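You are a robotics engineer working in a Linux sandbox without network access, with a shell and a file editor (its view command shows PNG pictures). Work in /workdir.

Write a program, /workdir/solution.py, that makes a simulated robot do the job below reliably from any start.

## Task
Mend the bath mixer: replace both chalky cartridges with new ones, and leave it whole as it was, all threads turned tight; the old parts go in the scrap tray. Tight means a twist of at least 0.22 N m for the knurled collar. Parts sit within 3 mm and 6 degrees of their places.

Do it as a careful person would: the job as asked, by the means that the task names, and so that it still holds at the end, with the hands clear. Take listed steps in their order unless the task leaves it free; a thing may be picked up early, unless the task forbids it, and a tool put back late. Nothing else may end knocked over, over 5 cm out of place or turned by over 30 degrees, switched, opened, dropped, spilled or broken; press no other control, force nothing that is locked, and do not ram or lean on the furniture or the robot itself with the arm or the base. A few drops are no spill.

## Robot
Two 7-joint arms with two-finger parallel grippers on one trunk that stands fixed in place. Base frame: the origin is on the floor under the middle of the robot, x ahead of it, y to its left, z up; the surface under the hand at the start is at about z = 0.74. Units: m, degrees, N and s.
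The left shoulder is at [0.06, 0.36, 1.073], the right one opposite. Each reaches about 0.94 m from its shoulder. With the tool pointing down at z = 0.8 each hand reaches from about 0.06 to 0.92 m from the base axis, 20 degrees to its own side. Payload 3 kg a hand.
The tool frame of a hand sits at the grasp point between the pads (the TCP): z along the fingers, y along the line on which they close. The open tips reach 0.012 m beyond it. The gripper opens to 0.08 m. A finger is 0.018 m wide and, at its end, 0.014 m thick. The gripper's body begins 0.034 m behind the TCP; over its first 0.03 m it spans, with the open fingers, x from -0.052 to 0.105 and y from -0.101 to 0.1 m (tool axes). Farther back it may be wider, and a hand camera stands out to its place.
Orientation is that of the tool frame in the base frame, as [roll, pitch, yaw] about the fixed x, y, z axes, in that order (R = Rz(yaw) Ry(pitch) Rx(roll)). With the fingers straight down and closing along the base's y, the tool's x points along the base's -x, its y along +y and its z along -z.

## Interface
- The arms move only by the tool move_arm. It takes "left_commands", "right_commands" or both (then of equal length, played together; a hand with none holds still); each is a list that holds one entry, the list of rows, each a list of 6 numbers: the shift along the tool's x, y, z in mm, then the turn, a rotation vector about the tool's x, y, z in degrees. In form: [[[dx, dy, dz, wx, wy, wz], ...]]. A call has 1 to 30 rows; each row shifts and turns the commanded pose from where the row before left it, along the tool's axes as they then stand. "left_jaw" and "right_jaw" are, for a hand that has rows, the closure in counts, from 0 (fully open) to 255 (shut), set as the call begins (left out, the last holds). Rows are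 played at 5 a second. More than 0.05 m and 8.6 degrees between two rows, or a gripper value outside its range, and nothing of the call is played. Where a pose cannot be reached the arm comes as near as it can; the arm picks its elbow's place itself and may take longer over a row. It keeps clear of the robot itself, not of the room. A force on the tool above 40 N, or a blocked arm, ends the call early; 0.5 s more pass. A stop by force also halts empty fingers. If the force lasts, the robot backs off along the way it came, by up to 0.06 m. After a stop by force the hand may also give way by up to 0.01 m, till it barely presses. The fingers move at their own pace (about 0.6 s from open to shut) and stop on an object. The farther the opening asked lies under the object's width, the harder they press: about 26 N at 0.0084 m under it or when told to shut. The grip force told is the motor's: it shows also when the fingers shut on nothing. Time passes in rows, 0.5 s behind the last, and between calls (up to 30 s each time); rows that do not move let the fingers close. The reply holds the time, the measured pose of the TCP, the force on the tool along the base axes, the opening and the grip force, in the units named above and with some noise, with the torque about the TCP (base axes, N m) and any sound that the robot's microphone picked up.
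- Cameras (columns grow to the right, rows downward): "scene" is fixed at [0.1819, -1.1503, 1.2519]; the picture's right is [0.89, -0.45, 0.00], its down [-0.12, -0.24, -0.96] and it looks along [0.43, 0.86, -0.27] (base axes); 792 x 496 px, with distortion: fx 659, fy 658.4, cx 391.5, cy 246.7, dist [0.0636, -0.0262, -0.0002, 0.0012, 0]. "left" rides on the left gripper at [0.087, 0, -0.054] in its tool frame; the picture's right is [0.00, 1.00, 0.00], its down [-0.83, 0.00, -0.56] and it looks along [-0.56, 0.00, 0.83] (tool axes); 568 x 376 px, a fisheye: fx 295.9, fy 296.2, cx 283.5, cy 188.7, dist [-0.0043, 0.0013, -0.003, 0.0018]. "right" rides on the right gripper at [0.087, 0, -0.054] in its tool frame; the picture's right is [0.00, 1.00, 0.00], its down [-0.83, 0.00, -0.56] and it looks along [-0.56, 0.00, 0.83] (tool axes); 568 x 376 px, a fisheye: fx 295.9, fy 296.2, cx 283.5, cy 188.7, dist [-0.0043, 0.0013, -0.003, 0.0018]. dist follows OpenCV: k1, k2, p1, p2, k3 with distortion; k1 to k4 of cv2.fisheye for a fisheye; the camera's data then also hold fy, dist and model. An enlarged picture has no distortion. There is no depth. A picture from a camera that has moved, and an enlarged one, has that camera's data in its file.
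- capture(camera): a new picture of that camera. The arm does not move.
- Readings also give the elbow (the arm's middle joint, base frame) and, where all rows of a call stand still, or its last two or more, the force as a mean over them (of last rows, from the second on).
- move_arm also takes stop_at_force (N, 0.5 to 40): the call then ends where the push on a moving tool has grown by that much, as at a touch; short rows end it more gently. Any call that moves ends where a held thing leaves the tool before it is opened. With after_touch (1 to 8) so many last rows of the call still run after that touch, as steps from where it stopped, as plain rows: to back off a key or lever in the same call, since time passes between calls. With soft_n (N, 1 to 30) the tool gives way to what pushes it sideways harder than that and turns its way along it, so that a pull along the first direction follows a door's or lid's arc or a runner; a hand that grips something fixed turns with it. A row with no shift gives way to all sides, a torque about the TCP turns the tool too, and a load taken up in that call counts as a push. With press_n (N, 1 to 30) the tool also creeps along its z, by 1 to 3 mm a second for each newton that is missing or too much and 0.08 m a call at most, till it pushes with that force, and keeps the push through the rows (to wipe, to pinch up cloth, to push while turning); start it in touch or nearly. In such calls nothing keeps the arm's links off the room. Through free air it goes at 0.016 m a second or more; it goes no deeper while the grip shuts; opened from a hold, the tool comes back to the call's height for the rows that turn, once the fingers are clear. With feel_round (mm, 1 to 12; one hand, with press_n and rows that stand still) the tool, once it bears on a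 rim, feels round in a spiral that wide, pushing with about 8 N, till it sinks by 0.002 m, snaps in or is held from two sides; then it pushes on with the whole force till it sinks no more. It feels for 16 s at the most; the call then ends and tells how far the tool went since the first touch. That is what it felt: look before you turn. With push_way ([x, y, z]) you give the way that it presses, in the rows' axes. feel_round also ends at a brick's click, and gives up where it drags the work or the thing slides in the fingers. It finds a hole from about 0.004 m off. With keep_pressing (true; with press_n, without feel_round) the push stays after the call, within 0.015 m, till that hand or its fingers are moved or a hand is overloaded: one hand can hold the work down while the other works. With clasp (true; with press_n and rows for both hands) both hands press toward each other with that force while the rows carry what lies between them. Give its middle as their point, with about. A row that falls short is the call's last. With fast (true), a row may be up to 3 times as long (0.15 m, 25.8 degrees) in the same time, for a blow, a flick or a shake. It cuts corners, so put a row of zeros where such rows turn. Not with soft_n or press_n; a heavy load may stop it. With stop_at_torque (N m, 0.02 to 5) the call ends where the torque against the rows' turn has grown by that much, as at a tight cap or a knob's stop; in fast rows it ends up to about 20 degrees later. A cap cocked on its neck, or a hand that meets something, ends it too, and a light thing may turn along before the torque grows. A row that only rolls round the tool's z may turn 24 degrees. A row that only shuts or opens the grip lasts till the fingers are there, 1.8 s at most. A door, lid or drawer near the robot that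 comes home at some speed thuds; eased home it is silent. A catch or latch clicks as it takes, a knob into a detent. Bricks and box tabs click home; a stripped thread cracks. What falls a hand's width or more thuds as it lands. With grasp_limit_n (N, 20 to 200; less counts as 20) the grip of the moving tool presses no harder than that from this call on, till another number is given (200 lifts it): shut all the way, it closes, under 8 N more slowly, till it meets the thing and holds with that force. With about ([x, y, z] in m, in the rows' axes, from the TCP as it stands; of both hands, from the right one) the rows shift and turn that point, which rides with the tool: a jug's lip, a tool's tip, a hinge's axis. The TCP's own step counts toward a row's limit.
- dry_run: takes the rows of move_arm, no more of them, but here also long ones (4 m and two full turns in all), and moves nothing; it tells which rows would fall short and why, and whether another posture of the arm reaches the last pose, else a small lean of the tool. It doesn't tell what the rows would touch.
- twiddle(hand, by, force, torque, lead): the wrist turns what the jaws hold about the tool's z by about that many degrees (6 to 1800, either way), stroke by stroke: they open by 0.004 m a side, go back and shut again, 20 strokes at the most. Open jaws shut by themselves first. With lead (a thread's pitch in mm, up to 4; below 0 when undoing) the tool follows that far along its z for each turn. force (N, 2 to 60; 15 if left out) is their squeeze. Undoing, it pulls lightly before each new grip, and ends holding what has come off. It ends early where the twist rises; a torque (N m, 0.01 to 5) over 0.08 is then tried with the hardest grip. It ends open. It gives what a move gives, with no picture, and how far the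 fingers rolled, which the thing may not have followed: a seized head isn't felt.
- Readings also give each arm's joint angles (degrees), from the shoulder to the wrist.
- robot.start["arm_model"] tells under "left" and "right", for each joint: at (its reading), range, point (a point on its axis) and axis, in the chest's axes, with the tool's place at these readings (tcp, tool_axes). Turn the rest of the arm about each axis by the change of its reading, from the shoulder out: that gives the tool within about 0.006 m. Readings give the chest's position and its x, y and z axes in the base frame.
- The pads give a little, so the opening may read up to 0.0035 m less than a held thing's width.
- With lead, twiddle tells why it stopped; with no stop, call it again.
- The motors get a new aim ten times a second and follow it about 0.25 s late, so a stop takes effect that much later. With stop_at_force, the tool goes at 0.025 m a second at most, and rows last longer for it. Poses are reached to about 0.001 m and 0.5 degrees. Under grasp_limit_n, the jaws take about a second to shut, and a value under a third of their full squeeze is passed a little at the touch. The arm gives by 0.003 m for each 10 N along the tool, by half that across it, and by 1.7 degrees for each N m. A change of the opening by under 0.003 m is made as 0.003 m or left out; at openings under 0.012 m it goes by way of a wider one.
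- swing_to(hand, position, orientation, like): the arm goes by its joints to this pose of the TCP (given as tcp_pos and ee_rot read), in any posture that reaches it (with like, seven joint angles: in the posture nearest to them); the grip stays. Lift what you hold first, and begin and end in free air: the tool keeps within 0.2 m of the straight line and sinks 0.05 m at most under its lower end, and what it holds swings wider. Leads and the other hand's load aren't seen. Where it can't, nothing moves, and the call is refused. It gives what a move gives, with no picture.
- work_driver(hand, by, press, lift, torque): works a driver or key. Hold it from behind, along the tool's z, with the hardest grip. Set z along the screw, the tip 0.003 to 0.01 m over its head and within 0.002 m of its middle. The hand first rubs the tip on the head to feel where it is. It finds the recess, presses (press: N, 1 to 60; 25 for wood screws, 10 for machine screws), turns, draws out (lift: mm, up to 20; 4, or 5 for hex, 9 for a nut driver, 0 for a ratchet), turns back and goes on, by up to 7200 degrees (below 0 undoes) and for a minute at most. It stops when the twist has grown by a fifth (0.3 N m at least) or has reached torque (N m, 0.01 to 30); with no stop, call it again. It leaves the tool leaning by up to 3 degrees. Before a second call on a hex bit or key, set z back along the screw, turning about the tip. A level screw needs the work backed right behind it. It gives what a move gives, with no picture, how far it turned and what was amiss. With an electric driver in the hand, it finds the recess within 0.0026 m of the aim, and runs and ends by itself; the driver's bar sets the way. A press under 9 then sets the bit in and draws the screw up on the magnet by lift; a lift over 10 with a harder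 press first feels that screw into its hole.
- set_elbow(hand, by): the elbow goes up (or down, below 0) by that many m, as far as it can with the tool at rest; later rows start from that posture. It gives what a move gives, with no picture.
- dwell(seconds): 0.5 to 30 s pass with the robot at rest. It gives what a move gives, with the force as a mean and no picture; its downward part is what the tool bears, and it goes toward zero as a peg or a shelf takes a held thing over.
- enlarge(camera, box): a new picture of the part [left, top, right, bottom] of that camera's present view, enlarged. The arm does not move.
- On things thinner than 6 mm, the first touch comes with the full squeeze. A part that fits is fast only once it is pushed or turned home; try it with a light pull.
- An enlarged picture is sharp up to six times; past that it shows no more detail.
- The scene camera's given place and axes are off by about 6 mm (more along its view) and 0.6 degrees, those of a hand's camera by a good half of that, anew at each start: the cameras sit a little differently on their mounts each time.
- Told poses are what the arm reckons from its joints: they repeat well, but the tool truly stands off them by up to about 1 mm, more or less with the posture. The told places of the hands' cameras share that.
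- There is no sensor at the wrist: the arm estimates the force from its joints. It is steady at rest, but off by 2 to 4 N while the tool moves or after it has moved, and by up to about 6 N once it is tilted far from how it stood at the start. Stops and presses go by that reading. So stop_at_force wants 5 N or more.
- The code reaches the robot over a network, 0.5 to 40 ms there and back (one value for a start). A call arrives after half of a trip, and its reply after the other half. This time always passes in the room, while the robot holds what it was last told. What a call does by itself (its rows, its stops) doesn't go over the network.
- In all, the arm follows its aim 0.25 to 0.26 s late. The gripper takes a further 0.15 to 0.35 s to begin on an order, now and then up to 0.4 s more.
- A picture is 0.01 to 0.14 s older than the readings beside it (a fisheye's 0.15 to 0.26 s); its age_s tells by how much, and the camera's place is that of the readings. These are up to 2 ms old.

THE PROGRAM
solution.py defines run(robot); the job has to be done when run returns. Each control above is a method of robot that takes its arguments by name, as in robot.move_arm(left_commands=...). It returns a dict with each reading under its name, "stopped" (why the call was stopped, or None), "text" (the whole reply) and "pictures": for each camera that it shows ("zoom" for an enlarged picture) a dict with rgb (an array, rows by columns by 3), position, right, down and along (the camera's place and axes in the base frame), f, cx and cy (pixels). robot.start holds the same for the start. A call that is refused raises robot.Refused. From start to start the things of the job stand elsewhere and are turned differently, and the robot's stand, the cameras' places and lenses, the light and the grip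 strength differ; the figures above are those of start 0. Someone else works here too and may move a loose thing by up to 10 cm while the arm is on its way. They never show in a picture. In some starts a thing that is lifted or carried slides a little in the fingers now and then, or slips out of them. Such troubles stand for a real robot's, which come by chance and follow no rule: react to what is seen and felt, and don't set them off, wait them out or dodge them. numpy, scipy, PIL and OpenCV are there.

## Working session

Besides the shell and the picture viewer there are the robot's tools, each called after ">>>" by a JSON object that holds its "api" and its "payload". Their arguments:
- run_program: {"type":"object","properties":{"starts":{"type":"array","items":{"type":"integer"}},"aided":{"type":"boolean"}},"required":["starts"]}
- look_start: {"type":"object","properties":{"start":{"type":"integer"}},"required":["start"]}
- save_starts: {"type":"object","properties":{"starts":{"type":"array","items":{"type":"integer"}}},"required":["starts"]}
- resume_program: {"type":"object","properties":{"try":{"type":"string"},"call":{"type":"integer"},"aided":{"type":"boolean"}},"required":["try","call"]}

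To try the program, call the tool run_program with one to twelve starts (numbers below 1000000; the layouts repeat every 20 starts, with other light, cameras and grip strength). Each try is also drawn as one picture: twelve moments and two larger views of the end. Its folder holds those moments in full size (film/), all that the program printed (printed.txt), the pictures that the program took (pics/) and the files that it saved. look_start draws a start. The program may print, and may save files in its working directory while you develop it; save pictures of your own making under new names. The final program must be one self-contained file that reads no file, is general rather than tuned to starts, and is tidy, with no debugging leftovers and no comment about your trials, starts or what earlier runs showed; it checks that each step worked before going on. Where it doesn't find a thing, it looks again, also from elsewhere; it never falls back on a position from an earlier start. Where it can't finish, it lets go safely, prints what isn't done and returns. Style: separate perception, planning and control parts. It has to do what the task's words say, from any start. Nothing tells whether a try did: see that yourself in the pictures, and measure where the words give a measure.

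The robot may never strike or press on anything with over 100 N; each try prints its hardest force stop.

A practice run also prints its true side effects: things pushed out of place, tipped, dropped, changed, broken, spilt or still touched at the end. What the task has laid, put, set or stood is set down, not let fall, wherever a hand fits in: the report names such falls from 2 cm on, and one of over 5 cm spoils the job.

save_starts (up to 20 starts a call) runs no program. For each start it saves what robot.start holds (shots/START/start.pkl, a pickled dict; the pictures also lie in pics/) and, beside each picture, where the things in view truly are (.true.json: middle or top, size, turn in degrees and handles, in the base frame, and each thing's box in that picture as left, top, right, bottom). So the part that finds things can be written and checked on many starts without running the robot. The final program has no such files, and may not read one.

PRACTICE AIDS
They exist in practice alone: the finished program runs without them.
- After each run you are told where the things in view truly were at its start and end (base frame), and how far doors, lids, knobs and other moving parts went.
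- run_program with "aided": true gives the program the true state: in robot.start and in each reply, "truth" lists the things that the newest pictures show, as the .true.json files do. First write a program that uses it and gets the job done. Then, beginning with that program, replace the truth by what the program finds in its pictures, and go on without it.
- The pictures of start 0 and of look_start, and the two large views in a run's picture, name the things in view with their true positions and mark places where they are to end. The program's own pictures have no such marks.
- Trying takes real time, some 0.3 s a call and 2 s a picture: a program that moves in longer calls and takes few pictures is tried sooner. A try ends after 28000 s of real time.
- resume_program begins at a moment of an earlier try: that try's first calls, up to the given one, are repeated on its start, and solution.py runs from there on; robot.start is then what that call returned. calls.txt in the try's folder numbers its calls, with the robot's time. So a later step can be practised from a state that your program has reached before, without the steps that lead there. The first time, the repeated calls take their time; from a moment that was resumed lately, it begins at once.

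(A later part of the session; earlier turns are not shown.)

```bash
cd /workdir && cat src/20_view.py
```

```text
# ======================================================================================================
# Perception: pictures, and shapes fitted to their edges
# ======================================================================================================

class View:
    """A picture and its camera.  `mount` turns the camera's told pose into its true one."""

    def __init__(self, picture, mount=np.eye(4)):
        self.rgb = np.ascontiguousarray(picture["rgb"][..., :3])
        axes = np.array([picture["right"], picture["down"], picture["along"]], float).T
        self.told = pose(picture["position"], Rotation.from_matrix(axes).as_matrix())
        self.place = self.told @ mount
        self.focal = np.array([picture["f"], picture.get("fy", picture["f"])], float)
        self.centre = np.array([picture["cx"], picture["cy"]], float)
        self.fisheye = np.array(picture["dist"], float) if picture.get("model") == "fisheye" else None
        self.size = np.array(self.rgb.shape[1::-1])
        self._maps = {}

    @property
    def eye(self):
        return self.place[:3, 3]

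    def project(self, points, camera=None):
        local = apply(inverse(self.place if camera is None else camera), points)
        if self.fisheye is None:
            return local[..., :2] / np.maximum(local[..., 2:], 1e-6) * self.focal + self.centre
        radius = np.hypot(local[..., :1], local[..., 1:2]) + 1e-12
        angle = np.arctan2(radius, local[..., 2:])
        angle = angle * np.polyval([*self.fisheye[::-1], 1.0], np.minimum(angle, 1.3) ** 2)
        return local[..., :2] * (angle / radius) * self.focal + self.centre

    def rays(self, pixels):
        flat = (np.asarray(pixels, float) - self.centre) / self.focal
        if self.fisheye is None:
            return unit(np.concatenate([flat, np.ones_like(flat[..., :1])], -1)) @ self.place[:3, :3].T
        bent = angle = np.linalg.norm(flat, axis=-1, keepdims=True)
        for _ in range(4):
            angle = bent / np.polyval([*self.fisheye[::-1], 1.0], angle ** 2)
        return np.concatenate([unit(flat) * np.sin(angle), np.cos(angle)], -1) @ self.place[:3, :3].T

    def on_level(self, pixels, height):
        """Where the pixels' rays meet the level plane at that height."""
        rays = self.rays(pixels)
        return self.eye + rays * ((height - self.eye[2]) / np.minimum(rays[..., 2:], -1e-3))

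    def shows(self, pixels, margin=2):
        return ((pixels >= margin) & (pixels <= self.size - 1 - margin)).all(axis=-1)

    def pixel_size(self, point):
        """How many metres one pixel spans at that point."""
        return float(np.linalg.norm(point - self.eye) / self.focal[0])

    def sample(self, image, pixels):
        grid = np.asarray(pixels, np.float32).reshape(len(pixels), -1, 2)
        values = cv2.remap(image, grid, None, cv2.INTER_LINEAR, borderMode=cv2.BORDER_REPLICATE)
        return values.reshape(np.shape(pixels)[:-1] + image.shape[2:])

    def smooth(self):
        return cv2.GaussianBlur(self.rgb.astype(np.float32), (0, 0), 0.7 if self.fisheye is not None else 1.0)

    def tones(self):
        """For each pixel the logarithms of red over green, of blue over green, and of green."""
        red, green, blue = cv2.split(np.log(self.smooth + 8))
        return cv2.merge([red - green, blue - green, green])

    def slopes(self):
        """The picture's slopes along x and y, colour by colour, relative to its brightness."""
        scale = 0.125 * 150.0 / max(float(np.percentile(self.smooth, 60)), 40.0)
        return [cv2.Sobel(self.smooth, cv2.CV_32F, *order, scale=scale) for order in ((1, 0), (0, 1))]

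    def pixels(self):
        return np.stack(np.meshgrid(*map(np.arange, self.size)), -1)

    def silhouette(self, bodies, grow=0):
        """The pixels that the bodies cover, and those within `grow` pixels of them."""
        mask = np.zeros(self.rgb.shape[:2], np.uint8)
        for body in bodies:
            for skin in body.skins(12 * MM):
                skin = skin[(skin - self.eye) @ self.place[:3, 2] > 0.01]
                if len(skin):
                    cv2.fillConvexPoly(mask, cv2.convexHull(np.round(self.project(skin)).astype(np.int32)), 1)
        return cv2.dilate(mask, disc(grow)) > 0

    def slope_across(self, pixels, normals):
        """The strength of an edge at these pixels that runs square to the normals."""
        along_x, along_y = (self.sample(slope, pixels) for slope in self.slopes)
        across = np.linalg.norm(along_x * normals[..., :1] + along_y * normals[..., 1:], axis=-1)
        lengthwise = np.linalg.norm(along_y * normals[..., :1] - along_x * normals[..., 1:], axis=-1)
        return np.maximum(across - lengthwise, 0)

    def edge_maps(self, slack):
        """For each direction of the normal, how well an edge shows within `slack` pixels (0 to 1)."""
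        if slack not in self._maps:
            if slack == 0:
                along_x, along_y = self.slopes
                xx, xy, yy = ((a * b).sum(axis=-1) for a, b in ((along_x, along_x), (along_x, along_y), (along_y, along_y)))
                angles = np.arange(EDGE_DIRECTIONS) * np.pi / EDGE_DIRECTIONS
                across = np.sqrt(np.maximum([c * c * xx + 2 * c * s * xy + s * s * yy
                                             for c, s in zip(np.cos(angles), np.sin(angles))], 0))
                strength = np.maximum(across - np.roll(across, EDGE_DIRECTIONS // 2, axis=0), 0)
                self._maps[0] = saturate(strength).astype(np.float32)
            else:
                self._maps[slack] = np.array([cv2.GaussianBlur(cv2.dilate(layer, disc(slack)), (0, 0), 0.5 * slack)
                                              for layer in self.edge_maps(0)])
        return self._maps[slack]


EDGE_DIRECTIONS = 8
FAINT_EDGE = 4.0       # the slope, in grey levels a pixel, that counts as half an edge


def disc(radius):
    return cv2.getStructuringElement(cv2.MORPH_ELLIPSE, (2 * radius + 1, 2 * radius + 1))


def saturate(strength):
    return strength ** 2 / (strength ** 2 + FAINT_EDGE ** 2)


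def unhidden(points, eye, body, blockers):
    """Which of the points on the body the eye can see."""
    sights = unit(eye - points)[:, None]
    seen = ~body.contains(points[:, None] + sights * np.geomspace(0.5 * MM, 130 * MM, 36)[:, None], 0.1 * MM).any(axis=1)
    reach = np.linalg.norm(eye - points, axis=1)[:, None, None]
    steps = np.minimum(np.r_[0.3, 1, np.arange(2, 40, 2), np.arange(40, 200, 5)][:, None] * MM, reach - 0.03)
    for blocker in blockers:
        seen[seen] = ~blocker.contains((points[:, None] + sights * steps)[seen], 0.0).any(axis=1)
    return seen


class Outline:
    """The edges of a body that a view ought to show, as short pieces."""

    def __init__(self, view, body, blockers=(), spacing=6.0):
        self.view, self.place = view, body.place
        size = view.pixel_size(body.place[:3, 3])
        points, tangents = body.edges(view.eye, max(spacing * size, 0.8 * MM))
        framed = view.shows(view.project(points))
        self.framed = framed.mean()
        points, tangents = points[framed], tangents[framed]
        seen = unhidden(points, view.eye, body, blockers)
        points, tangents = points[seen], tangents[seen]
        self.local = apply(inverse(body.place), points)
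        self.pixels = view.project(points)
        self.normals = unit(view.project(points + 0.05 * MM * tangents) - self.pixels) @ [[0, 1], [-1, 0]]

    def scores(self, places, slack, most=160):
        """How well the picture bears out the outline with the body at each of these nearby poses."""
        if not len(self.local):
            return np.zeros(len(places))
        pick = np.linspace(0, len(self.local) - 1, min(most, len(self.local))).astype(int)
        angles = np.arctan2(self.normals[pick, 1], self.normals[pick, 0])
        layers = np.round(angles / np.pi * EDGE_DIRECTIONS).astype(int) % EDGE_DIRECTIONS
        points = self.local[pick] @ places[:, :3, :3].transpose(0, 2, 1) + places[:, None, :3, 3]
        pixels = np.round(self.view.project(points)).astype(int)
        columns, rows = np.clip(pixels, 0, self.view.size - 1).transpose(2, 0, 1)
        return (self.view.edge_maps(slack)[layers, rows, columns] * self.view.shows(pixels)).mean(axis=1)

    def matches(self, spread):
        """For each piece, how far along its normal the likeliest edge lies, and how much it counts."""
        offsets = np.arange(-np.ceil(3 * spread + 1), np.ceil(3 * spread + 1) + 0.25, 0.5)
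        if not len(self.local):
            return np.zeros(0), np.zeros(0)
        normals = self.normals[:, None]
        line = self.pixels[:, None] + offsets[:, None] * normals
        sideways = normals @ [[0, 1], [-1, 0]]
        strength = np.mean([self.view.slope_across(line + step * sideways, normals) for step in (-1.5, 0, 1.5)], axis=0)
        before, peak, after = strength[:, :-2], strength[:, 1:-1], strength[:, 2:]
        exact = offsets[1:-1] + 0.25 * np.clip((after - before) / np.maximum(2 * peak - before - after, 1e-6), -1, 1)
        merit = (peak >= before) * (peak > after) * saturate(peak) * np.exp(-0.5 * (exact / spread) ** 2)
        best = np.arange(len(merit)), (merit * peak ** 0.3).argmax(axis=1)
        return exact[best], merit[best]

    def support(self):
        """The share of the outline that the picture shows."""
        return float(self.matches(1.2)[1].sum() / (len(self.local) + 5))


@dataclass
class Sighting:
    place: np.ndarray
    support: float

    @property
    def good(self):
        return self.support >= 0.45


def refine(view, body, pivot, doubt, blockers):
    """Draws the body onto the picture's edges by least squares.

    `doubt` holds the standard deviations of its shifts (mm) along and its turns about the pivot's axes.
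    """
    def place(step):
        return pivot @ nudge(step) @ inverse(pivot) @ body.place

    step, doubt = np.zeros(6), np.array(doubt, float)
    for spread in (3.0, 2.0, 2.0, 1.5, 1.2, 1.0):
        outline = Outline(view, Body(body.solids, place(step)), blockers)
        offsets, weights = outline.matches(spread)
        slopes = np.array([((view.project(apply(place(step + 1e-3 * change), outline.local)) - outline.pixels)
                            * outline.normals).sum(axis=1) / 1e-3 for change in np.diag(doubt)]).T
        weights = weights / max(spread, 2.0) ** 2
        stiffness = slopes.T @ (slopes * weights[:, None]) + np.eye(6)
        step = step + np.linalg.solve(stiffness, slopes.T @ (weights * offsets) - step / doubt) * doubt
    return Sighting(place(step), Outline(view, Body(body.solids, place(step)), blockers).support())


def sweep(outline, axes, reach, step, slack, count):
    """The best few poses on a grid of shifts round the outline's own, each with its score."""
    shifts = lattice(*(np.arange(-np.ceil(most / step), np.ceil(most / step) + 1) * step for most in reach)) @ axes.T
    places = np.tile(outline.place, (len(shifts), 1, 1))
    places[:, :3, 3] += shifts
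    scores, best = outline.scores(places, slack), []
    for _ in range(count):
        index = scores.argmax()
        best.append((scores[index], places[index]))
        scores[np.linalg.norm(shifts - shifts[index], axis=1) < 1.8 * step] = 0
    return best


def fit(view, solids, guesses, reach, doubt, blockers=(), pivot=None):
    """Finds the solids in the picture, up to `reach` mm from one of the guessed poses.

    Reach and doubt go by the pivot's axes; without one, by the base's axes at the solids' origin.
    """
    axes, reach = np.eye(3) if pivot is None else pivot[:3, :3], np.array(reach) * MM
    size = view.pixel_size(guesses[0][:3, 3])
    step = max(2.5 * size, reach.max() / (16 if np.count_nonzero(reach) < 3 else 6))
    slack = int(round(0.7 * step / size))
    rough = [found for guess in guesses
             for found in sweep(Outline(view, Body(solids, guess), blockers), axes, reach, step, slack, 4)]
    rough.sort(key=lambda found: -found[0])
    finer = [sweep(Outline(view, Body(solids, place), blockers), axes, np.minimum(reach, step), step / 3,
                   max(1, slack // 3), 1)[0] for _, place in rough[:8]]
    finer.sort(key=lambda found: -found[0])
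    return max((refine(view, Body(solids, place), pose(place[:3, 3]) if pivot is None else pivot, doubt, blockers)
                for _, place in finer[:2]), key=lambda sighting: sighting.support)
```

```bash
cd /workdir && cat src/30_world.py
```

```text
# ======================================================================================================
# Perception: what stands where
# ======================================================================================================

TABLE_HEIGHT = 0.74
WORK_AREA = np.array([[0.25, -0.53], [1.02, 0.56]])


def red(tones):
    return (tones[..., 0] > 0.35) & (tones[..., 1] > -0.5)


def blue(tones):
    return tones[..., 1] - tones[..., 0] > 0.35


def brass(tones):
    return tones[..., 1] < -0.75


def chalky(tones):
    return tones[..., 1] > -0.4


def wooden(tones):
    return (tones[..., 1] < -0.22) & (tones[..., 1] > -0.75)


def black(tones):
    return (tones[..., 2] < np.log(85)) & (np.abs(tones[..., 1]) < 0.3)


def any_colour(tones):
    return np.ones(tones.shape[:-1], bool)


def in_work_area(points):
    return ((points[..., :2] > WORK_AREA[0]) & (points[..., :2] < WORK_AREA[1])).all(axis=-1)


@dataclass(eq=False)
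class Thing:
    """A thing, and where it is thought to be: on the table, or with a holder (a tap, the tray, a hand)."""
    name: str
    kind: Kind
    tint: object = any_colour
    holder: object = None
    local: np.ndarray = None
    lost: bool = True

    @property
    def place(self):
        return self.local if self.holder is None else self.holder.place @ self.local

    @property
    def body(self):
        return Body(self.kind.solids, self.place)

    @property
    def middle(self):
        return apply(self.place, UP * self.kind.height / 2)

    @property
    def tilt(self):
        return angle_between(self.place[:3, 2], UP)

    def note(self, place, holder=None):
        self.local = place if holder is None else inverse(holder.place) @ place
        self.holder, self.lost = holder, False


@dataclass(eq=False)
class Tap(Thing):
    """One side of the mixer, with the parts that it came with and the cartridge that it is to get."""
    old: Thing = None
    collar: Thing = None
    handle: Thing = None
    new: Thing = None
    handle_turn: float = 0.0
    tight: bool = False

    def bears(self, part, highest=None):
        """Whether the part sits straight on this tap, at its seat or at least no higher than that."""
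        if part is None or part.lost or part.holder is not self:
            return False
        twist = wrap(heading(part.local[:3, 0]) - self.handle_turn, part.kind.period) if part.kind.period else 0
        return part.local[2, 3] < (highest or part.kind.seat + 2 * MM) and part.tilt < 4 and abs(twist) < 4


class World:
    """All that is known of the table and the things on it."""

    def __init__(self):
        self.table = TABLE_HEIGHT
        self.mixer = self.leaflet = None
        self.strays = []
        self.tray, self.block = Thing("scrap tray", TRAYS, black), Thing("spares block", BLOCKS, wooden)
        self.spares = [Thing("new cartridge", CARTRIDGES, brass) for _ in range(2)]
        self.taps = [Tap(f"{name} tap", PILLARS, old=Thing(f"old {name} cartridge", CARTRIDGES, chalky),
                         collar=Thing(f"{name} collar", COLLARS), handle=Thing(f"{name} handle", HANDLES, tint))
                     for name, tint in (("hot", red), ("cold", blue))]
        self.parts = self.spares + [part for tap in self.taps for part in (tap.old, tap.collar, tap.handle)]
        self.things = [self.tray, self.block, *self.parts, *self.taps]

    def place_mixer(self, place):
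        """Notes the mixer, whole, at that pose."""
        self.mixer = place
        for tap, side in zip(self.taps, (1, -1)):
            tap.note(place @ pose((0, side * TAP_SPACING / 2, 0)))
            for part in (tap.old, tap.collar, tap.handle):
                part.note(lifted(tap.place, part.kind.seat), tap)

    def lose(self, thing):
        """Keeps only where the thing was last."""
        thing.note(thing.place)
        thing.lost = True

    def faults(self):
        """What is not yet as it should be."""
        for tap in self.taps:
            if tap.old.lost or tap.old.holder is not self.tray:
                yield f"The {tap.old.name} is not in the scrap tray."
            for name, part in (("new cartridge", tap.new), ("collar", tap.collar), ("handle", tap.handle)):
                if not tap.bears(part):
                    yield f"The {tap.name} has no {name} in its place."
            if not tap.tight:
                yield f"The {tap.collar.name} has not been tightened."

    def held_by(self, holder):
        return [part for part in self.parts if part.holder is holder and not part.lost]

    def stack(self, tap):
        """The tap's pillar and the parts on it, as solids."""
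        return (*PILLAR, *(Body(part.kind.solids, part.local) for part in self.held_by(tap)))

    def top(self, tap):
        return Body(self.stack(tap), tap.place).skin()[:, 2].max()

    def loose(self):
        return [thing for thing in self.things if thing not in self.taps and (thing.lost or thing.holder in (None, self.tray))]

    def bodies(self, but=()):
        """All that stands on the table or on the mixer."""
        fixed = [Body(solids, place) for solids, place in ((MIXER, self.mixer), (LEAFLET + LEAFLET_STAND, self.leaflet))
                 if place is not None]
        return fixed + [thing.body for thing in self.things
                        if not thing.lost and thing not in but and not isinstance(thing.holder, Hand)]

    def floor(self, position, but=()):
        """The point under that position of the surface on which a part would come to rest."""
        position = np.array([*position[:2], self.table])
        surfaces = [(Body(MIXER[:1], self.mixer), 20 * MM)] if self.mixer is not None else []
        surfaces += [(thing.body, height) for thing, height in ((self.tray, TRAY_FLOOR), (self.block, BLOCKS.height))
                     if not thing.lost and thing not in but]
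        return position + UP * max([height for body, height in surfaces if body.distance(position + UP * MM) < 0], default=0)


class Camera:
    """A hand's camera."""

    def __init__(self, robot, side, tool):
        self.robot, self.side = robot, side
        self.lens = View(robot.start["pictures"][side])
        self.in_tool = inverse(tool) @ self.lens.told
        self.mount = np.eye(4)
        self.table_tone = None

    def wide(self):
        return View(self.robot.capture(camera=self.side)["pictures"][self.side], self.mount)

    def close(self, tool, points, margin):
        """An enlarged picture of the points and of `margin` metres round them."""
        camera = tool @ self.in_tool @ self.mount
        pixels = np.clip(self.lens.project(points, camera), 0, self.lens.size)
        spare = margin / np.linalg.norm(points.mean(axis=0) - camera[:3, 3]) * self.lens.focal[0]
        half = np.clip(np.ptp(pixels, axis=0).max() / 2 + spare, self.lens.size[0] / 12, self.lens.size[1] / 2 - 1)
        middle = np.clip((pixels.min(axis=0) + pixels.max(axis=0)) / 2, half, self.lens.size - half)
        box = [int(edge) for edge in (*(middle - half), *(middle + half))]
        return View(self.robot.enlarge(camera=self.side, box=box)["pictures"]["zoom"], self.mount)

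    def calibrate(self, sightings, table):
        """Works out the camera's mount, and the true pose of a tap, from views of it from several sides."""
        marks = np.array([[0, 0, 60], [0, 0, 95], [0, 0, 130]]) * MM
        start = np.r_[np.mean([place[:2, 3] for _, place in sightings], axis=0), table]

        def misfit(values):
            mount, foot = nudge(values[:6]), start + values[6:] * MM
            errors = [(apply(inverse(view.told @ mount), foot + marks) - apply(inverse(view.place) @ place, marks)) / (0.8 * MM)
                      for view, place in sightings]
            return np.r_[np.ravel(errors), values[:3] / 3.0, values[3:6] / 0.3, values[8] / 0.8]

        values = least_squares(misfit, np.zeros(9), loss="soft_l1").x
        self.mount = nudge(values[:6])
        return start + values[6:] * MM

    def not_table(self, view, world):
        """Two masks of a wide picture: the work area, and the pixels in it that have not the table's colour."""
        area = in_work_area(view.on_level(view.pixels, world.table))
        area &= (view.rays(view.pixels) @ view.place[:3, 2] > np.cos(np.radians(58)))
        if self.table_tone is None:
            self.table_tone = np.median(view.tones[area], axis=0)
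        off = view.tones - self.table_tone
        return area, area & ((np.hypot(off[..., 0], off[..., 1]) > 0.12) | (off[..., 2] < -0.85))


def blobs(view, mask, height):
    """The middles, at that height, and the areas of the mask's patches that have a sharp edge."""
    mask = cv2.morphologyEx(mask.astype(np.uint8), cv2.MORPH_OPEN, disc(1))
    count, labels, stats, centres = cv2.connectedComponentsWithStats(mask)
    rim = mask > cv2.erode(mask, disc(1))
    sharp = cv2.dilate((np.hypot(*view.slopes).max(axis=-1) > 2 * FAINT_EDGE).astype(np.uint8), disc(1)) > 0
    sharpness = np.bincount(labels[rim & sharp], minlength=count) / np.maximum(np.bincount(labels[rim], minlength=count), 1)
    middles = view.on_level(centres[1:], height)
    return [(middle, area * view.pixel_size(middle) ** 2)
            for middle, area, share in zip(middles, stats[1:, cv2.CC_STAT_AREA], sharpness[1:]) if share > 0.4]


class Sight:
    """Finds things with the hands' cameras, and keeps the world up to date.  It moves nothing."""

    def __init__(self, world):
        self.world = world

    def blockers(self, hand, but=()):
        held = [part.body for part in self.world.held_by(hand) if part not in but]
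        return [Body(jaws(hand.width), hand.place), *held, *self.world.bodies(but)]

    @staticmethod
    def has_its_colour(view, thing, place, blockers):
        if not thing.kind.marks:
            return True
        marks = Body(thing.kind.marks, place).skin(3 * MM)
        marks = marks[view.shows(view.project(marks))]
        marks = marks[unhidden(marks, view.eye, Body(thing.kind.solids, place), blockers)]
        return len(marks) < 10 or thing.tint(view.sample(view.tones, view.project(marks))).mean() > 0.5

    def find_mixer(self, hand, view):
        """Looks for a red cap with a blue one at the taps' spacing, and checks the whole shape there."""
        world, height = self.world, HANDLES.seat + HANDLES.height
        blueness = cv2.GaussianBlur(view.tones[..., 1] - view.tones[..., 0], (0, 0), 2)
        yaws, candidates = np.arange(0, 360, 2), []
        for cap, area in blobs(view, red(view.tones), world.table + height):
            if in_work_area(cap) and 100e-6 < area < 900e-6:
                places = [pose(cap - UP * height, turn("z", yaw)) @ pose((0, -TAP_SPACING / 2, 0)) for yaw in yaws]
                others = view.project([apply(place, (0, -TAP_SPACING / 2, height)) for place in places])
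                merits = view.sample(blueness, others) * view.shows(others)
                candidates.append((merits.max() + min(area / 400e-6, 1), places[merits.argmax()]))
        whole = (*MIXER, *(Body(kind.solids, pose((0, side * TAP_SPACING / 2, kind.seat)))
                           for side in (1, -1) for kind in (PILLARS, COLLARS, HANDLES)))
        for _, place in sorted(candidates, key=lambda candidate: -candidate[0])[:3]:
            close = hand.camera.close(hand.place, Body(whole, place).skin(20 * MM), 15 * MM)
            sighting = fit(close, whole, [spun(place, yaw) for yaw in (-6, -3, 0, 3, 6)], (14, 14, 0), (5, 5, 3, 0.3, 0.3, 3),
                           self.blockers(hand))
            if sighting.good:
                return world.place_mixer(pose([*sighting.place[:2, 3], world.table], turn("z", heading(sighting.place[:3, 0]))))

    def find_leaflet(self, hand, view):
        """Looks for a large white patch with a straight front edge of the leaflet's width."""
        world = self.world
        white = hand.camera.not_table(view, world)[1] & chalky(view.tones) & ~black(view.tones)
        white &= ~view.silhouette(self.blockers(hand), 3)
        white = cv2.morphologyEx(white.astype(np.uint8), cv2.MORPH_OPEN, disc(2))
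        _, labels, stats, _ = cv2.connectedComponentsWithStats(white)
        areas = stats[:, cv2.CC_STAT_AREA] * (np.arange(len(stats)) > 0)
        if areas.max() < 500:
            return
        patch = view.on_level(view.pixels[areas[labels] > 0.15 * areas.max()], world.table)
        hull = cv2.approxPolyDP(cv2.convexHull(patch[:, :2].astype(np.float32)), 0.01, True)[:, 0]
        guesses = []
        for start, end in zip(hull, np.roll(hull, -1, axis=0)):
            place = pose([*(start + end) / 2, world.table], turn("z", heading(end - start) + 90))
            if np.linalg.norm(end - start) > 0.25 and apply(inverse(place), view.eye)[0] < 0:
                guesses += [spun(place, yaw) @ pose((0, shift, 0)) for yaw in (-2, 0, 2) for shift in (-0.05, 0, 0.05)]
        if guesses:
            sighting = fit(view, LEAFLET, guesses, (25, 25, 0), (8, 8, 1, 0.2, 0.5, 2), self.blockers(hand))
            world.leaflet = sighting.place if sighting.good else None

    def recognise(self, hand, thing, spot):
        """Whether an enlarged picture shows the thing near that spot, standing or lying."""
        world, kind = self.world, thing.kind
        floor = world.floor(spot, [thing])
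        view = hand.camera.close(hand.place, Body(kind.solids, kind.resting(floor)).skin(), 35 * MM)
        blockers = [body for body in self.blockers(hand, [thing]) if body.solids is not TRAY]
        yaws = np.arange(0, kind.period, 7.5) if kind.period else [0]
        for tilts in ((0,), kind.falls):
            guesses = [kind.resting(floor, yaw, tilt) for tilt in tilts
                       for yaw in (np.arange(0, 360, 12) if tilt % 180 else yaws)]
            if guesses:
                sighting = fit(view, kind.solids, guesses, (22, 22, 0), (4, 4, 1.5, *[0.5 if 0 in tilts else 4] * 2, 5), blockers)
                if sighting.good and self.has_its_colour(view, thing, sighting.place, blockers):
                    self.note_resting(thing, sighting.place)
                    return True
        return False

    def note_resting(self, thing, place):
        """Notes the thing at that pose, but square on what it rests on if it is nearly so."""
        tray = self.world.tray
        if angle_between(place[:3, 2], UP) < 3:
            place = pose(place[:3, 3], turn("z", heading(place[:3, 0])))
        thing.note(place)
        gap = thing.body.skin()[:, 2].min() - self.world.floor(thing.middle, [thing])[2]
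        in_tray = thing is not tray and not tray.lost and tray.body.distance(np.r_[thing.middle[:2], tray.middle[2]]) < -5 * MM
        thing.note(lifted(place, -gap if gap < 6 * MM else 0.0), tray if in_tray else None)

    def take_stock(self, hand):
        """Compares a wide picture with the world, and looks closer where they differ."""
        world, view = self.world, hand.camera.wide()
        if world.mixer is None:
            self.find_mixer(hand, view)
        if world.mixer is None:
            return
        if world.leaflet is None:
            self.find_leaflet(hand, view)
        area, covered = hand.camera.not_table(view, world)

        def in_sight(but=()):
            return area & ~view.silhouette(self.blockers(hand, but), 5)

        def strange():
            return [(spot, size) for spot, size in blobs(view, covered & in_sight(), world.table + 0.02) if size > 150e-6]

        for thing in world.loose():
            free = in_sight([thing, *world.held_by(thing)])
            if not thing.lost:
                own = view.silhouette([thing.body])
                gone = (own & free).sum() > 0.5 * own.sum() > 0 and covered[own & free].mean() < 0.2
                if not gone and not any(level_distance(spot, thing.middle) < 0.17 for spot, _ in strange()):
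                    continue
                thing.lost = gone
            self.search(hand, view, thing, covered & free)
        world.strays = [stray for stray in world.strays if not (view.silhouette([stray]) & in_sight()).any()]
        world.strays += [Body(STRAY, pose([*spot[:2], world.table])) for spot, _ in strange()]

    def search(self, hand, view, thing, mask):
        """Tries the patches of the mask that could be the thing, nearest to its last place first."""
        height = self.world.table + thing.kind.height / 2
        size = np.prod(np.sort(np.ptp(Body(thing.kind.solids, np.eye(4)).skin(), axis=0))[1:])
        masks = [mask & thing.tint(view.tones)] + [mask] * (thing.kind is HANDLES)
        spots = [spot for each in masks for spot, area in blobs(view, each, height) if 0.06 * size < area < 2.5 * size]
        if thing.local is not None:
            spots.sort(key=lambda spot: level_distance(spot, thing.middle))
        return any(self.recognise(hand, thing, spot) for spot in spots[:4])

    def fit_tap(self, hand, view, tap, reach=(5, 5, 0)):
        world = self.world
        guess = pose([*tap.place[:2, 3], world.table], tap.place[:3, :3])
        return fit(view, world.stack(tap), [guess], reach, (3, 3, 0.8 + reach[2] / 3, 0.3, 0.3, 3),
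                   self.blockers(hand, [tap, *world.held_by(tap)]), pivot=lifted(guess, COLLARS.entry))

    def note_tap(self, tap, sighting):
        tap.note(pose(apply(sighting.place, UP * COLLARS.entry) - UP * COLLARS.entry, tap.place[:3, :3]))

    def check(self, hand, thing):
        """Whether an enlarged picture shows the thing about where it is thought to be; notes just where."""
        if thing.holder in self.world.taps:
            return self.check_on_tap(hand, thing, thing.holder)
        view = hand.camera.close(hand.place, thing.body.skin(), 20 * MM)
        blockers = [body for body in self.blockers(hand, [thing, *self.world.held_by(thing)]) if body.solids is not TRAY]
        upright = thing.tilt < 3
        turns = (-12, -6, 0, 6, 12) if thing.kind.period or not upright else (0,)
        guesses = [pose(thing.middle, turn("z", yaw)) @ shifted(thing.place, -thing.middle) for yaw in turns]
        sighting = fit(view, thing.kind.solids, guesses, (12, 12, 0), (3, 3, 0.8, *[0.4 if upright else 4] * 2, 4), blockers)
        found = sighting.good and self.has_its_colour(view, thing, sighting.place, blockers)
        if found:
            self.note_resting(thing, sighting.place)
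        return found

    def check_on_tap(self, hand, part, tap):
        """Whether an enlarged picture shows the part on the tap; notes at what height."""
        guess = part.local if part.holder is tap else pose(UP * (part.kind.rest + 10 * MM), turn("z", tap.handle_turn))
        points = Body((*self.world.stack(tap), Body(part.kind.solids, guess)), tap.place).skin()
        view = hand.camera.close(hand.place, points[points[:, 2] > tap.place[2, 3] + 50 * MM], 8 * MM)
        sighting = self.fit_tap(hand, view, tap)
        if sighting.good:
            self.note_tap(tap, sighting)
        blockers = self.blockers(hand, [part])
        centred = tap.place @ pose(UP * guess[2, 3], turn("z", heading(guess[:3, 0])))
        guesses = [spun(centred, yaw) for yaw in (np.arange(-45, 45, 7.5) if part.kind.period else [0])]
        sighting = fit(view, part.kind.solids, guesses, (0, 0, 12), (0.3, 0.3, 2, 1, 1, 4), blockers)
        found = sighting.good and self.has_its_colour(view, part, sighting.place, blockers)
        if found:
            part.note(sighting.place, tap)
        return found

    def check_grip(self, hand, part, tap=None):
        """Notes how the part sits in the fingers and, from the same picture, where the tap under it is."""
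        points = part.body.skin()
        if tap is not None:
            points = np.vstack([points, lifted(tap.place, 55 * MM)[:3, 3] + lattice([-0.02, 0.02], [-0.02, 0.02], [0])])
        view = hand.camera.close(hand.place, points, 8 * MM)
        blockers = self.blockers(hand, [part])
        for pitches, reach in (((0,), 3), (np.arange(-48, 49, 6), 14)):
            guesses = [hand.place @ pose(rotation=turn("y", pitch)) @ part.local for pitch in pitches]
            sighting = fit(view, part.kind.solids, guesses, (reach, 0, reach), (3, 0.7, 3, 1, 4, 4), blockers, pivot=hand.place)
            if sighting.support > 0.55:
                break
        if not sighting.good:
            raise Trouble(f"the {part.name} does not show in the fingers")
        part.note(sighting.place, hand)
        if tap is not None:
            sighting = self.fit_tap(hand, view, tap)
            if sighting.good:
                self.note_tap(tap, sighting)
```

```bash
cd /workdir && cat src/40_planning.py src/50_control.py
```

```text
# ======================================================================================================
# Planning: which hand takes a part how, and where it goes
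# ======================================================================================================

DOWN = turn("y", 180)      # the tool pointing down, with its camera on the robot's side
SPARE_OPENING = 24 * MM    # how much wider than a part the jaws open


def tool_pose(position, yaw=0.0, lean=0.0):
    """The tool pointing down; a lean above 0 lifts its camera."""
    return pose(position, turn("z", yaw) @ DOWN @ turn("y", lean))


def cheapest_first(options, surcharge):
    """The options, each given after its cost, by that cost plus a surcharge that is worked out as late as may be."""
    heap = [(cost, index, False, option) for index, (cost, option) in enumerate(options) if cost < np.inf]
    heapq.heapify(heap)
    while heap:
        cost, index, settled, option = heapq.heappop(heap)
        if settled:
            yield option
        elif (extra := surcharge(option)) < np.inf:
            heapq.heappush(heap, (cost + extra, index, True, option))


class Reach:
    """What an arm can reach, going by its model."""

    def __init__(self, start, side):
        model = start["arm_model"][side]
        points, tool = np.array(model["point"]), np.array(model["tool_axes"]).T
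        self.shoulder = start["chest position"] + points[1] @ np.array(start["chest axes"])
        self.length = np.linalg.norm(points[3] - points[1]) + np.linalg.norm(points[5] - points[3])
        wrist = (points[5] - model["tcp"]) @ tool
        self.wrist_back, self.wrist_aside = -wrist[2], np.hypot(*wrist[:2])
        self.mid_roll, self.roll_sense = np.mean(model["range"][6]), np.sign(model["axis"][6] @ tool[:, 2])
        self.easy_yaw = heading((tool @ DOWN.T)[:, 0]) + (self.mid_roll - model["at"][6]) * model["axis"][6][2]

    def wrist(self, tool):
        flange = apply(tool, (0, 0, -self.wrist_back))
        inward = self.shoulder - flange
        return flange + unit(inward - tool[:3, 2] * (inward @ tool[:3, 2])) * self.wrist_aside

    def split(self, tool):
        """The tool's yaw, within the turn that the wrist can make, and its lean as a rotation vector."""
        lean = unit(np.cross(-UP, tool[:3, 2])) * angle_between(-UP, tool[:3, 2])
        yaw = heading((nudge([0, 0, 0, *-lean])[:3, :3] @ tool[:3, :3] @ DOWN.T)[:, 0])
        return self.easy_yaw + wrap(yaw - self.easy_yaw), lean

    def strain(self, tool, yaw=0.0):
        """How awkward a pose is for the arm, or infinity; `yaw` is the tool's turn that suits best."""
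        slack = self.length - np.linalg.norm(self.wrist(tool) - self.shoulder)
        own_yaw, lean = self.split(tool)
        if slack < 0.008 or abs(own_yaw - self.easy_yaw) > 150:
            return np.inf
        return max(0.0, 0.03 - slack) / 0.01 + abs(own_yaw - yaw) / 90 + np.linalg.norm(lean) / 8

    def way(self, start, end, step, turn_step):
        """Poses from one to the other, with the wrist turning the way that it can."""
        (first_yaw, first_lean), (last_yaw, last_lean) = self.split(start), self.split(end)
        turning = abs(last_yaw - first_yaw) + np.linalg.norm(last_lean - first_lean)
        count = int(np.ceil(max(np.linalg.norm(end[:3, 3] - start[:3, 3]) / step, turning / turn_step, 1)))
        states = np.linspace([*start[:3, 3], first_yaw, *first_lean], [*end[:3, 3], last_yaw, *last_lean], count + 1)
        return [pose(state[:3], nudge([0, 0, 0, *state[4:]])[:3, :3] @ turn("z", state[3]) @ DOWN) for state in states[1:]]


@dataclass
class Goal:
    """Where a part is to be set down, upright."""
    places: list
    holder: Thing = None
    keyed: bool = False        # whether its turn about its axis matters
    most_lean: float = 90.0    # of the tool


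@dataclass
class Hold:
    """A way of taking a part."""
    hand: "Hand"
    tool: np.ndarray
    grasp: Grasp


class Planner:
    def __init__(self, world):
        self.world = world

    def obstacles(self, but=()):
        bodies = self.world.bodies(but) + self.world.strays
        return np.vstack([np.zeros((1, 3)), *(body.skin(9 * MM if body.solids[0] is LEAFLET[0] else 5 * MM) for body in bodies)])

    def clearance(self, hand, tool, opening, obstacles):
        """The least gap between the hand at that pose and the obstacles or the table."""
        gripper, wrist = Body(jaws(opening) + WRIST, tool), hand.reach.wrist(tool)
        skin = gripper.skin(40 * MM)
        near = obstacles[((obstacles > skin.min(axis=0) - 0.03) & (obstacles < skin.max(axis=0) + 0.03)).all(axis=1)]
        gaps = [gripper.distance(near).min(initial=0.03), np.linalg.norm(obstacles - wrist, axis=1).min() - 0.075]
        return min(*gaps, skin[:, 2].min() - self.world.table + 4 * MM, wrist[2] - self.world.table - 0.075)

    def is_free(self, hand, tool):
        """Whether the open hand has reach and room at that pose."""
        return hand.reach.strain(tool) < np.inf and self.clearance(hand, tool, FULL_OPENING, self.obstacles()) > 0.015

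    def lookout(self, hand, spot, yaw, lean, distance):
        """The pose from which the hand's camera looks at that spot of the table, if the hand can take it."""
        target = np.array([*spot[:2], self.world.table])
        tool = tool_pose((0, 0, 0), yaw, lean)
        tool = shifted(tool, target - apply(tool @ hand.camera.in_tool, UP * distance))
        return tool if self.is_free(hand, tool) else None

    def crowding(self, hand, tool, opening, obstacles):
        """How tight it is for the hand to come straight down to that pose, or infinity."""
        gap = min(self.clearance(hand, lifted(tool, height), opening, obstacles) for height in (0, 0.03, 0.07))
        return np.inf if gap < 3 * MM else max(0.0, 12 * MM - gap) / (2 * MM)

    def holds(self, hand, part, grasps, yaw=0.0, most_lean=75.0):
        """The ways in which the hand can take the part, the best first."""
        place, options = part.place, []
        if part.kind.period:
            closings = [spun(place, 45 + 90 * quarter)[:3, 1] for quarter in range(4)]
        elif 20 < part.tilt < 160:
            closings = [unit(np.cross(place[:3, 2], UP)) * side for side in (1, -1)]
        else:
            closings = [turn("z", angle)[:, 1] for angle in range(0, 360, 15)]
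        leans = [lean for lean in (0, -6, 6, -12, 12, -20, 20, -30, 30, 40, 50, 60, 70) if abs(lean) <= most_lean]
        on_tap = part.holder in self.world.taps
        floor = self.world.floor(part.middle)[2]
        for (rank, grasp), closing, lean in itertools.product(enumerate(grasps), closings, leans):
            if abs(closing[2]) < 0.3:
                tool = tool_pose(apply(place, UP * grasp.height), heading(closing) - 90, lean) @ pose(-UP * grasp.beyond)
                tips = Body(FINGER[:1], tool).skin(40 * MM)[:, 2].min()
                tool = lifted(tool, max(0.0, floor + 2.5 * MM - tips))
                options.append((hand.reach.strain(tool, yaw) + 5 * rank, Hold(hand, tool, grasp)))
        obstacles = self.obstacles([part, part.holder, *self.world.held_by(part.holder)] if on_tap else [part])
        return cheapest_first(options, lambda hold: self.crowding(hand, hold.tool, hold.grasp.width + SPARE_OPENING, obstacles))

    @staticmethod
    def follow(tool, part, before):
        """The tool pose that was meant for the part at the pose `before`, moved along with it."""
        if part.kind.period:
            yaw = heading((part.place[:3, :3] @ before[:3, :3].T)[:, 0])
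        else:
            yaw = wrap(heading(part.place[:3, 2]) - heading(before[:3, 2])) if 20 < part.tilt < 160 else 0.0
        return pose(part.middle, turn("z", yaw)) @ shifted(tool, -apply(before, UP * part.kind.height / 2))

    def puts(self, hand, part, grip, width, goal):
        """The poses at which the hand can set the part down, the best first; `grip` is its pose in the tool."""
        options = []
        if angle_between(grip[:3, 2], -UP) <= goal.most_lean:
            for rank, place in enumerate(goal.places):
                for spin in range(0, 360, int(part.kind.period) if goal.keyed else 15):
                    strain = hand.reach.strain(spun(place, spin) @ inverse(grip))
                    options.append((strain + 0.3 * rank + 3 * (goal.keyed and spin != 0), spun(place, spin)))
        on_tap = goal.holder in self.world.taps
        obstacles = self.obstacles([part, goal.holder, *self.world.held_by(goal.holder)] if on_tap else [part])
        return cheapest_first(options, lambda place: self.crowding(hand, place @ inverse(grip), width + SPARE_OPENING, obstacles))

    def on_table(self, part, near, hands):
        """Free spots of the table, near a point, that all these hands reach with ease."""
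        spots = lattice(np.arange(0.36, 0.72, 0.02), np.arange(-0.44, 0.45, 0.02), [self.world.table])
        room = np.min([body.distance(spots + UP * height) for body in self.world.bodies([part]) + self.world.strays
                       for height in (0.01, 0.05)], axis=0)
        costs = np.linalg.norm((spots - near)[:, :2], axis=1) + 5 * np.maximum(0.09 - room, 0) + np.where(room < 0.05, np.inf, 0)
        for hand in hands:
            distance = np.linalg.norm((spots - hand.reach.shoulder)[:, :2], axis=1)
            costs[(distance > hand.reach.length - 0.02) | (distance < 0.36)] = np.inf
        places = []
        while len(places) < 6 and costs.min() < np.inf:
            places.append(pose(spots[costs.argmin()]))
            costs[np.linalg.norm(spots - places[-1][:3, 3], axis=1) < 0.05] = np.inf
        return Goal(places)

    def in_tray(self, part):
        """Spots well inside the tray, as far from what is in it as may be."""
        tray = self.world.tray
        spots = apply(tray.place, lattice([-0.024, 0, 0.024], [-0.024, 0, 0.024], [TRAY_FLOOR]))
        others = [other.body.distance(spots + UP * 0.01) for other in self.world.held_by(tray) if other is not part]
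        room = np.min(others, axis=0) if others else 0.06 - np.abs(np.linalg.norm(spots - tray.middle, axis=1) - 0.026)
        return Goal([pose(spots[index]) for index in np.argsort(-room) if room[index] > 0.02], tray, most_lean=35)

    def has_room(self, part, place, tray):
        """Whether the part would stand free at that pose, and well inside the tray if it is meant for that."""
        skin = Body(part.kind.solids, place).skin()
        if tray is not None and (tray.lost or np.abs(apply(inverse(tray.place), skin)[:, :2]).max() > 0.05):
            return False
        return all(body.distance(skin).min() > 4 * MM for body in self.world.bodies([part, tray]) + self.world.strays)

    @staticmethod
    def on_tap(part, tap):
        place = lifted(spun(tap.place, tap.handle_turn), part.kind.rest)
        return Goal([place], tap, keyed=bool(part.kind.period), most_lean=14)

    def route(self, hand, target):
        """Poses over the hand and over the target, between which it and its load pass over all that stands about."""
        solids = jaws(hand.width) + WRIST + tuple(Body(part.kind.solids, part.local) for part in self.world.held_by(hand))
        across = hand.reach.way(hand.place, target, 0.03, 10)
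        drop = max(tool[2, 3] - Body(solids, tool).skin(40 * MM)[:, 2].min() for tool in [hand.place, *across])
        obstacles = self.obstacles()
        for height in self.world.table + HANDLES.seat + HANDLES.height + drop + np.arange(0.02, 0.2, 0.04):
            start, end = (lifted(tool, max(0.0, height - tool[2, 3])) for tool in (hand.place, target))
            if all(self.clearance(hand, tool, hand.width, obstacles) > 0.015 for tool in hand.reach.way(start, end, 0.03, 10)):
                break
        return start, end


# ======================================================================================================
# Control: the hands
# ======================================================================================================

FULL_OPENING = 0.08
STILL = [0.0] * 6


def rows_through(start, poses):
    steps = [inverse(before) @ after for before, after in zip([start, *poses], poses)]
    return [[*map(float, step[:3, 3] / MM), *map(float, Rotation.from_matrix(step[:3, :3]).as_rotvec(degrees=True))]
            for step in steps]


class Hand:
    def __init__(self, robot, side):
        self.robot, self.side = robot, side
        self.read(robot.start)
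        self.reach = Reach(robot.start, side)
        self.camera = Camera(robot, side, self.place)

    def read(self, reply):
        self.place = pose(reply[f"{self.side}_tcp_pos"], turn("xyz", reply[f"{self.side}_ee_rot"]))
        self.force = np.array(reply[f"{self.side}_ft_force"])
        self.torque = np.array(reply[f"{self.side}_wrist_torque"])
        self.width = reply[f"{self.side}_gripper_width"]
        self.roll = reply[f"{self.side}_joint angles"][6]
        return reply

    def play(self, rows, opening=None, **options):
        """Plays the rows; tells why they were stopped, if they were."""
        if opening is not None:
            options[f"{self.side}_jaw"] = int(np.clip(round(255 * (1 - opening / FULL_OPENING)), 0, 255))
        for first in range(0, len(rows), 30):
            reply = self.read(self.robot.move_arm(**{f"{self.side}_commands": [rows[first:first + 30]]}, **options))
            if reply["stopped"]:
                return reply["stopped"]
        return None

    def move(self, target, step=0.035, **options):
        return self.play(rows_through(self.place, self.reach.way(self.place, target, step, 8.4)) + [STILL], **options)

    def shift(self, offset, step, **options):
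        return self.move(shifted(self.place, offset), step, **options)

    def can_follow(self, poses):
        way = [tool for before, after in zip([self.place, *poses], poses) for tool in self.reach.way(before, after, 0.4, 60)]
        return "fall short" not in self.robot.dry_run(**{f"{self.side}_commands": [rows_through(self.place, way)]})["text"]

    def set_jaws(self, opening):
        self.play([STILL] * 5, opening)

    def align(self, miss, tolerance=0.3 * MM):
        """Shifts the tool until the offset that `miss` gives is small."""
        for gain in (1.0, 0.7, 0.6, 0.5, 0.5):
            if np.linalg.norm(miss()) < tolerance:
                break
            self.shift(gain * miss(), 0.01)

    def press(self, force, seconds=2.0, **options):
        """Pushes straight down."""
        return self.play([STILL] * int(seconds * 5), press_n=force, push_way=[*map(float, -self.place[2, :3])], **options)

    def ease(self, unloaded):
        """Backs off until the tool bears about no more than the force `unloaded`."""
        for _ in range(4):
            load = self.force[2] - unloaded[2]
            if load < 4:
                break
            self.shift(UP * (load - 2) * 0.3 * MM, 0.004)

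    def twiddle(self, **options):
        return self.read(self.robot.twiddle(hand=self.side, **options))

    def unwind(self):
        """Rolls the tool back if the wrist is near an end of its range."""
        roll = self.roll - self.reach.mid_roll
        if abs(roll) > 125:
            self.play([[0, 0, 0, 0, 0, float(-15 * np.sign(roll) * self.reach.roll_sense)]] * int(abs(roll) / 15 - 6) + [STILL])

    def twist(self, torque):
        """Turns on what the jaws hold, clockwise, up to that torque, and lets off; tells the torque that it bore."""
        def reading():
            self.play([STILL] * 4)
            return float(self.torque @ self.place[:3, 2])

        before = reading()
        self.play([[0, 0, 0, 0, 0, 1.0]] * 20, stop_at_torque=torque)
        return abs(reading() - before)
```

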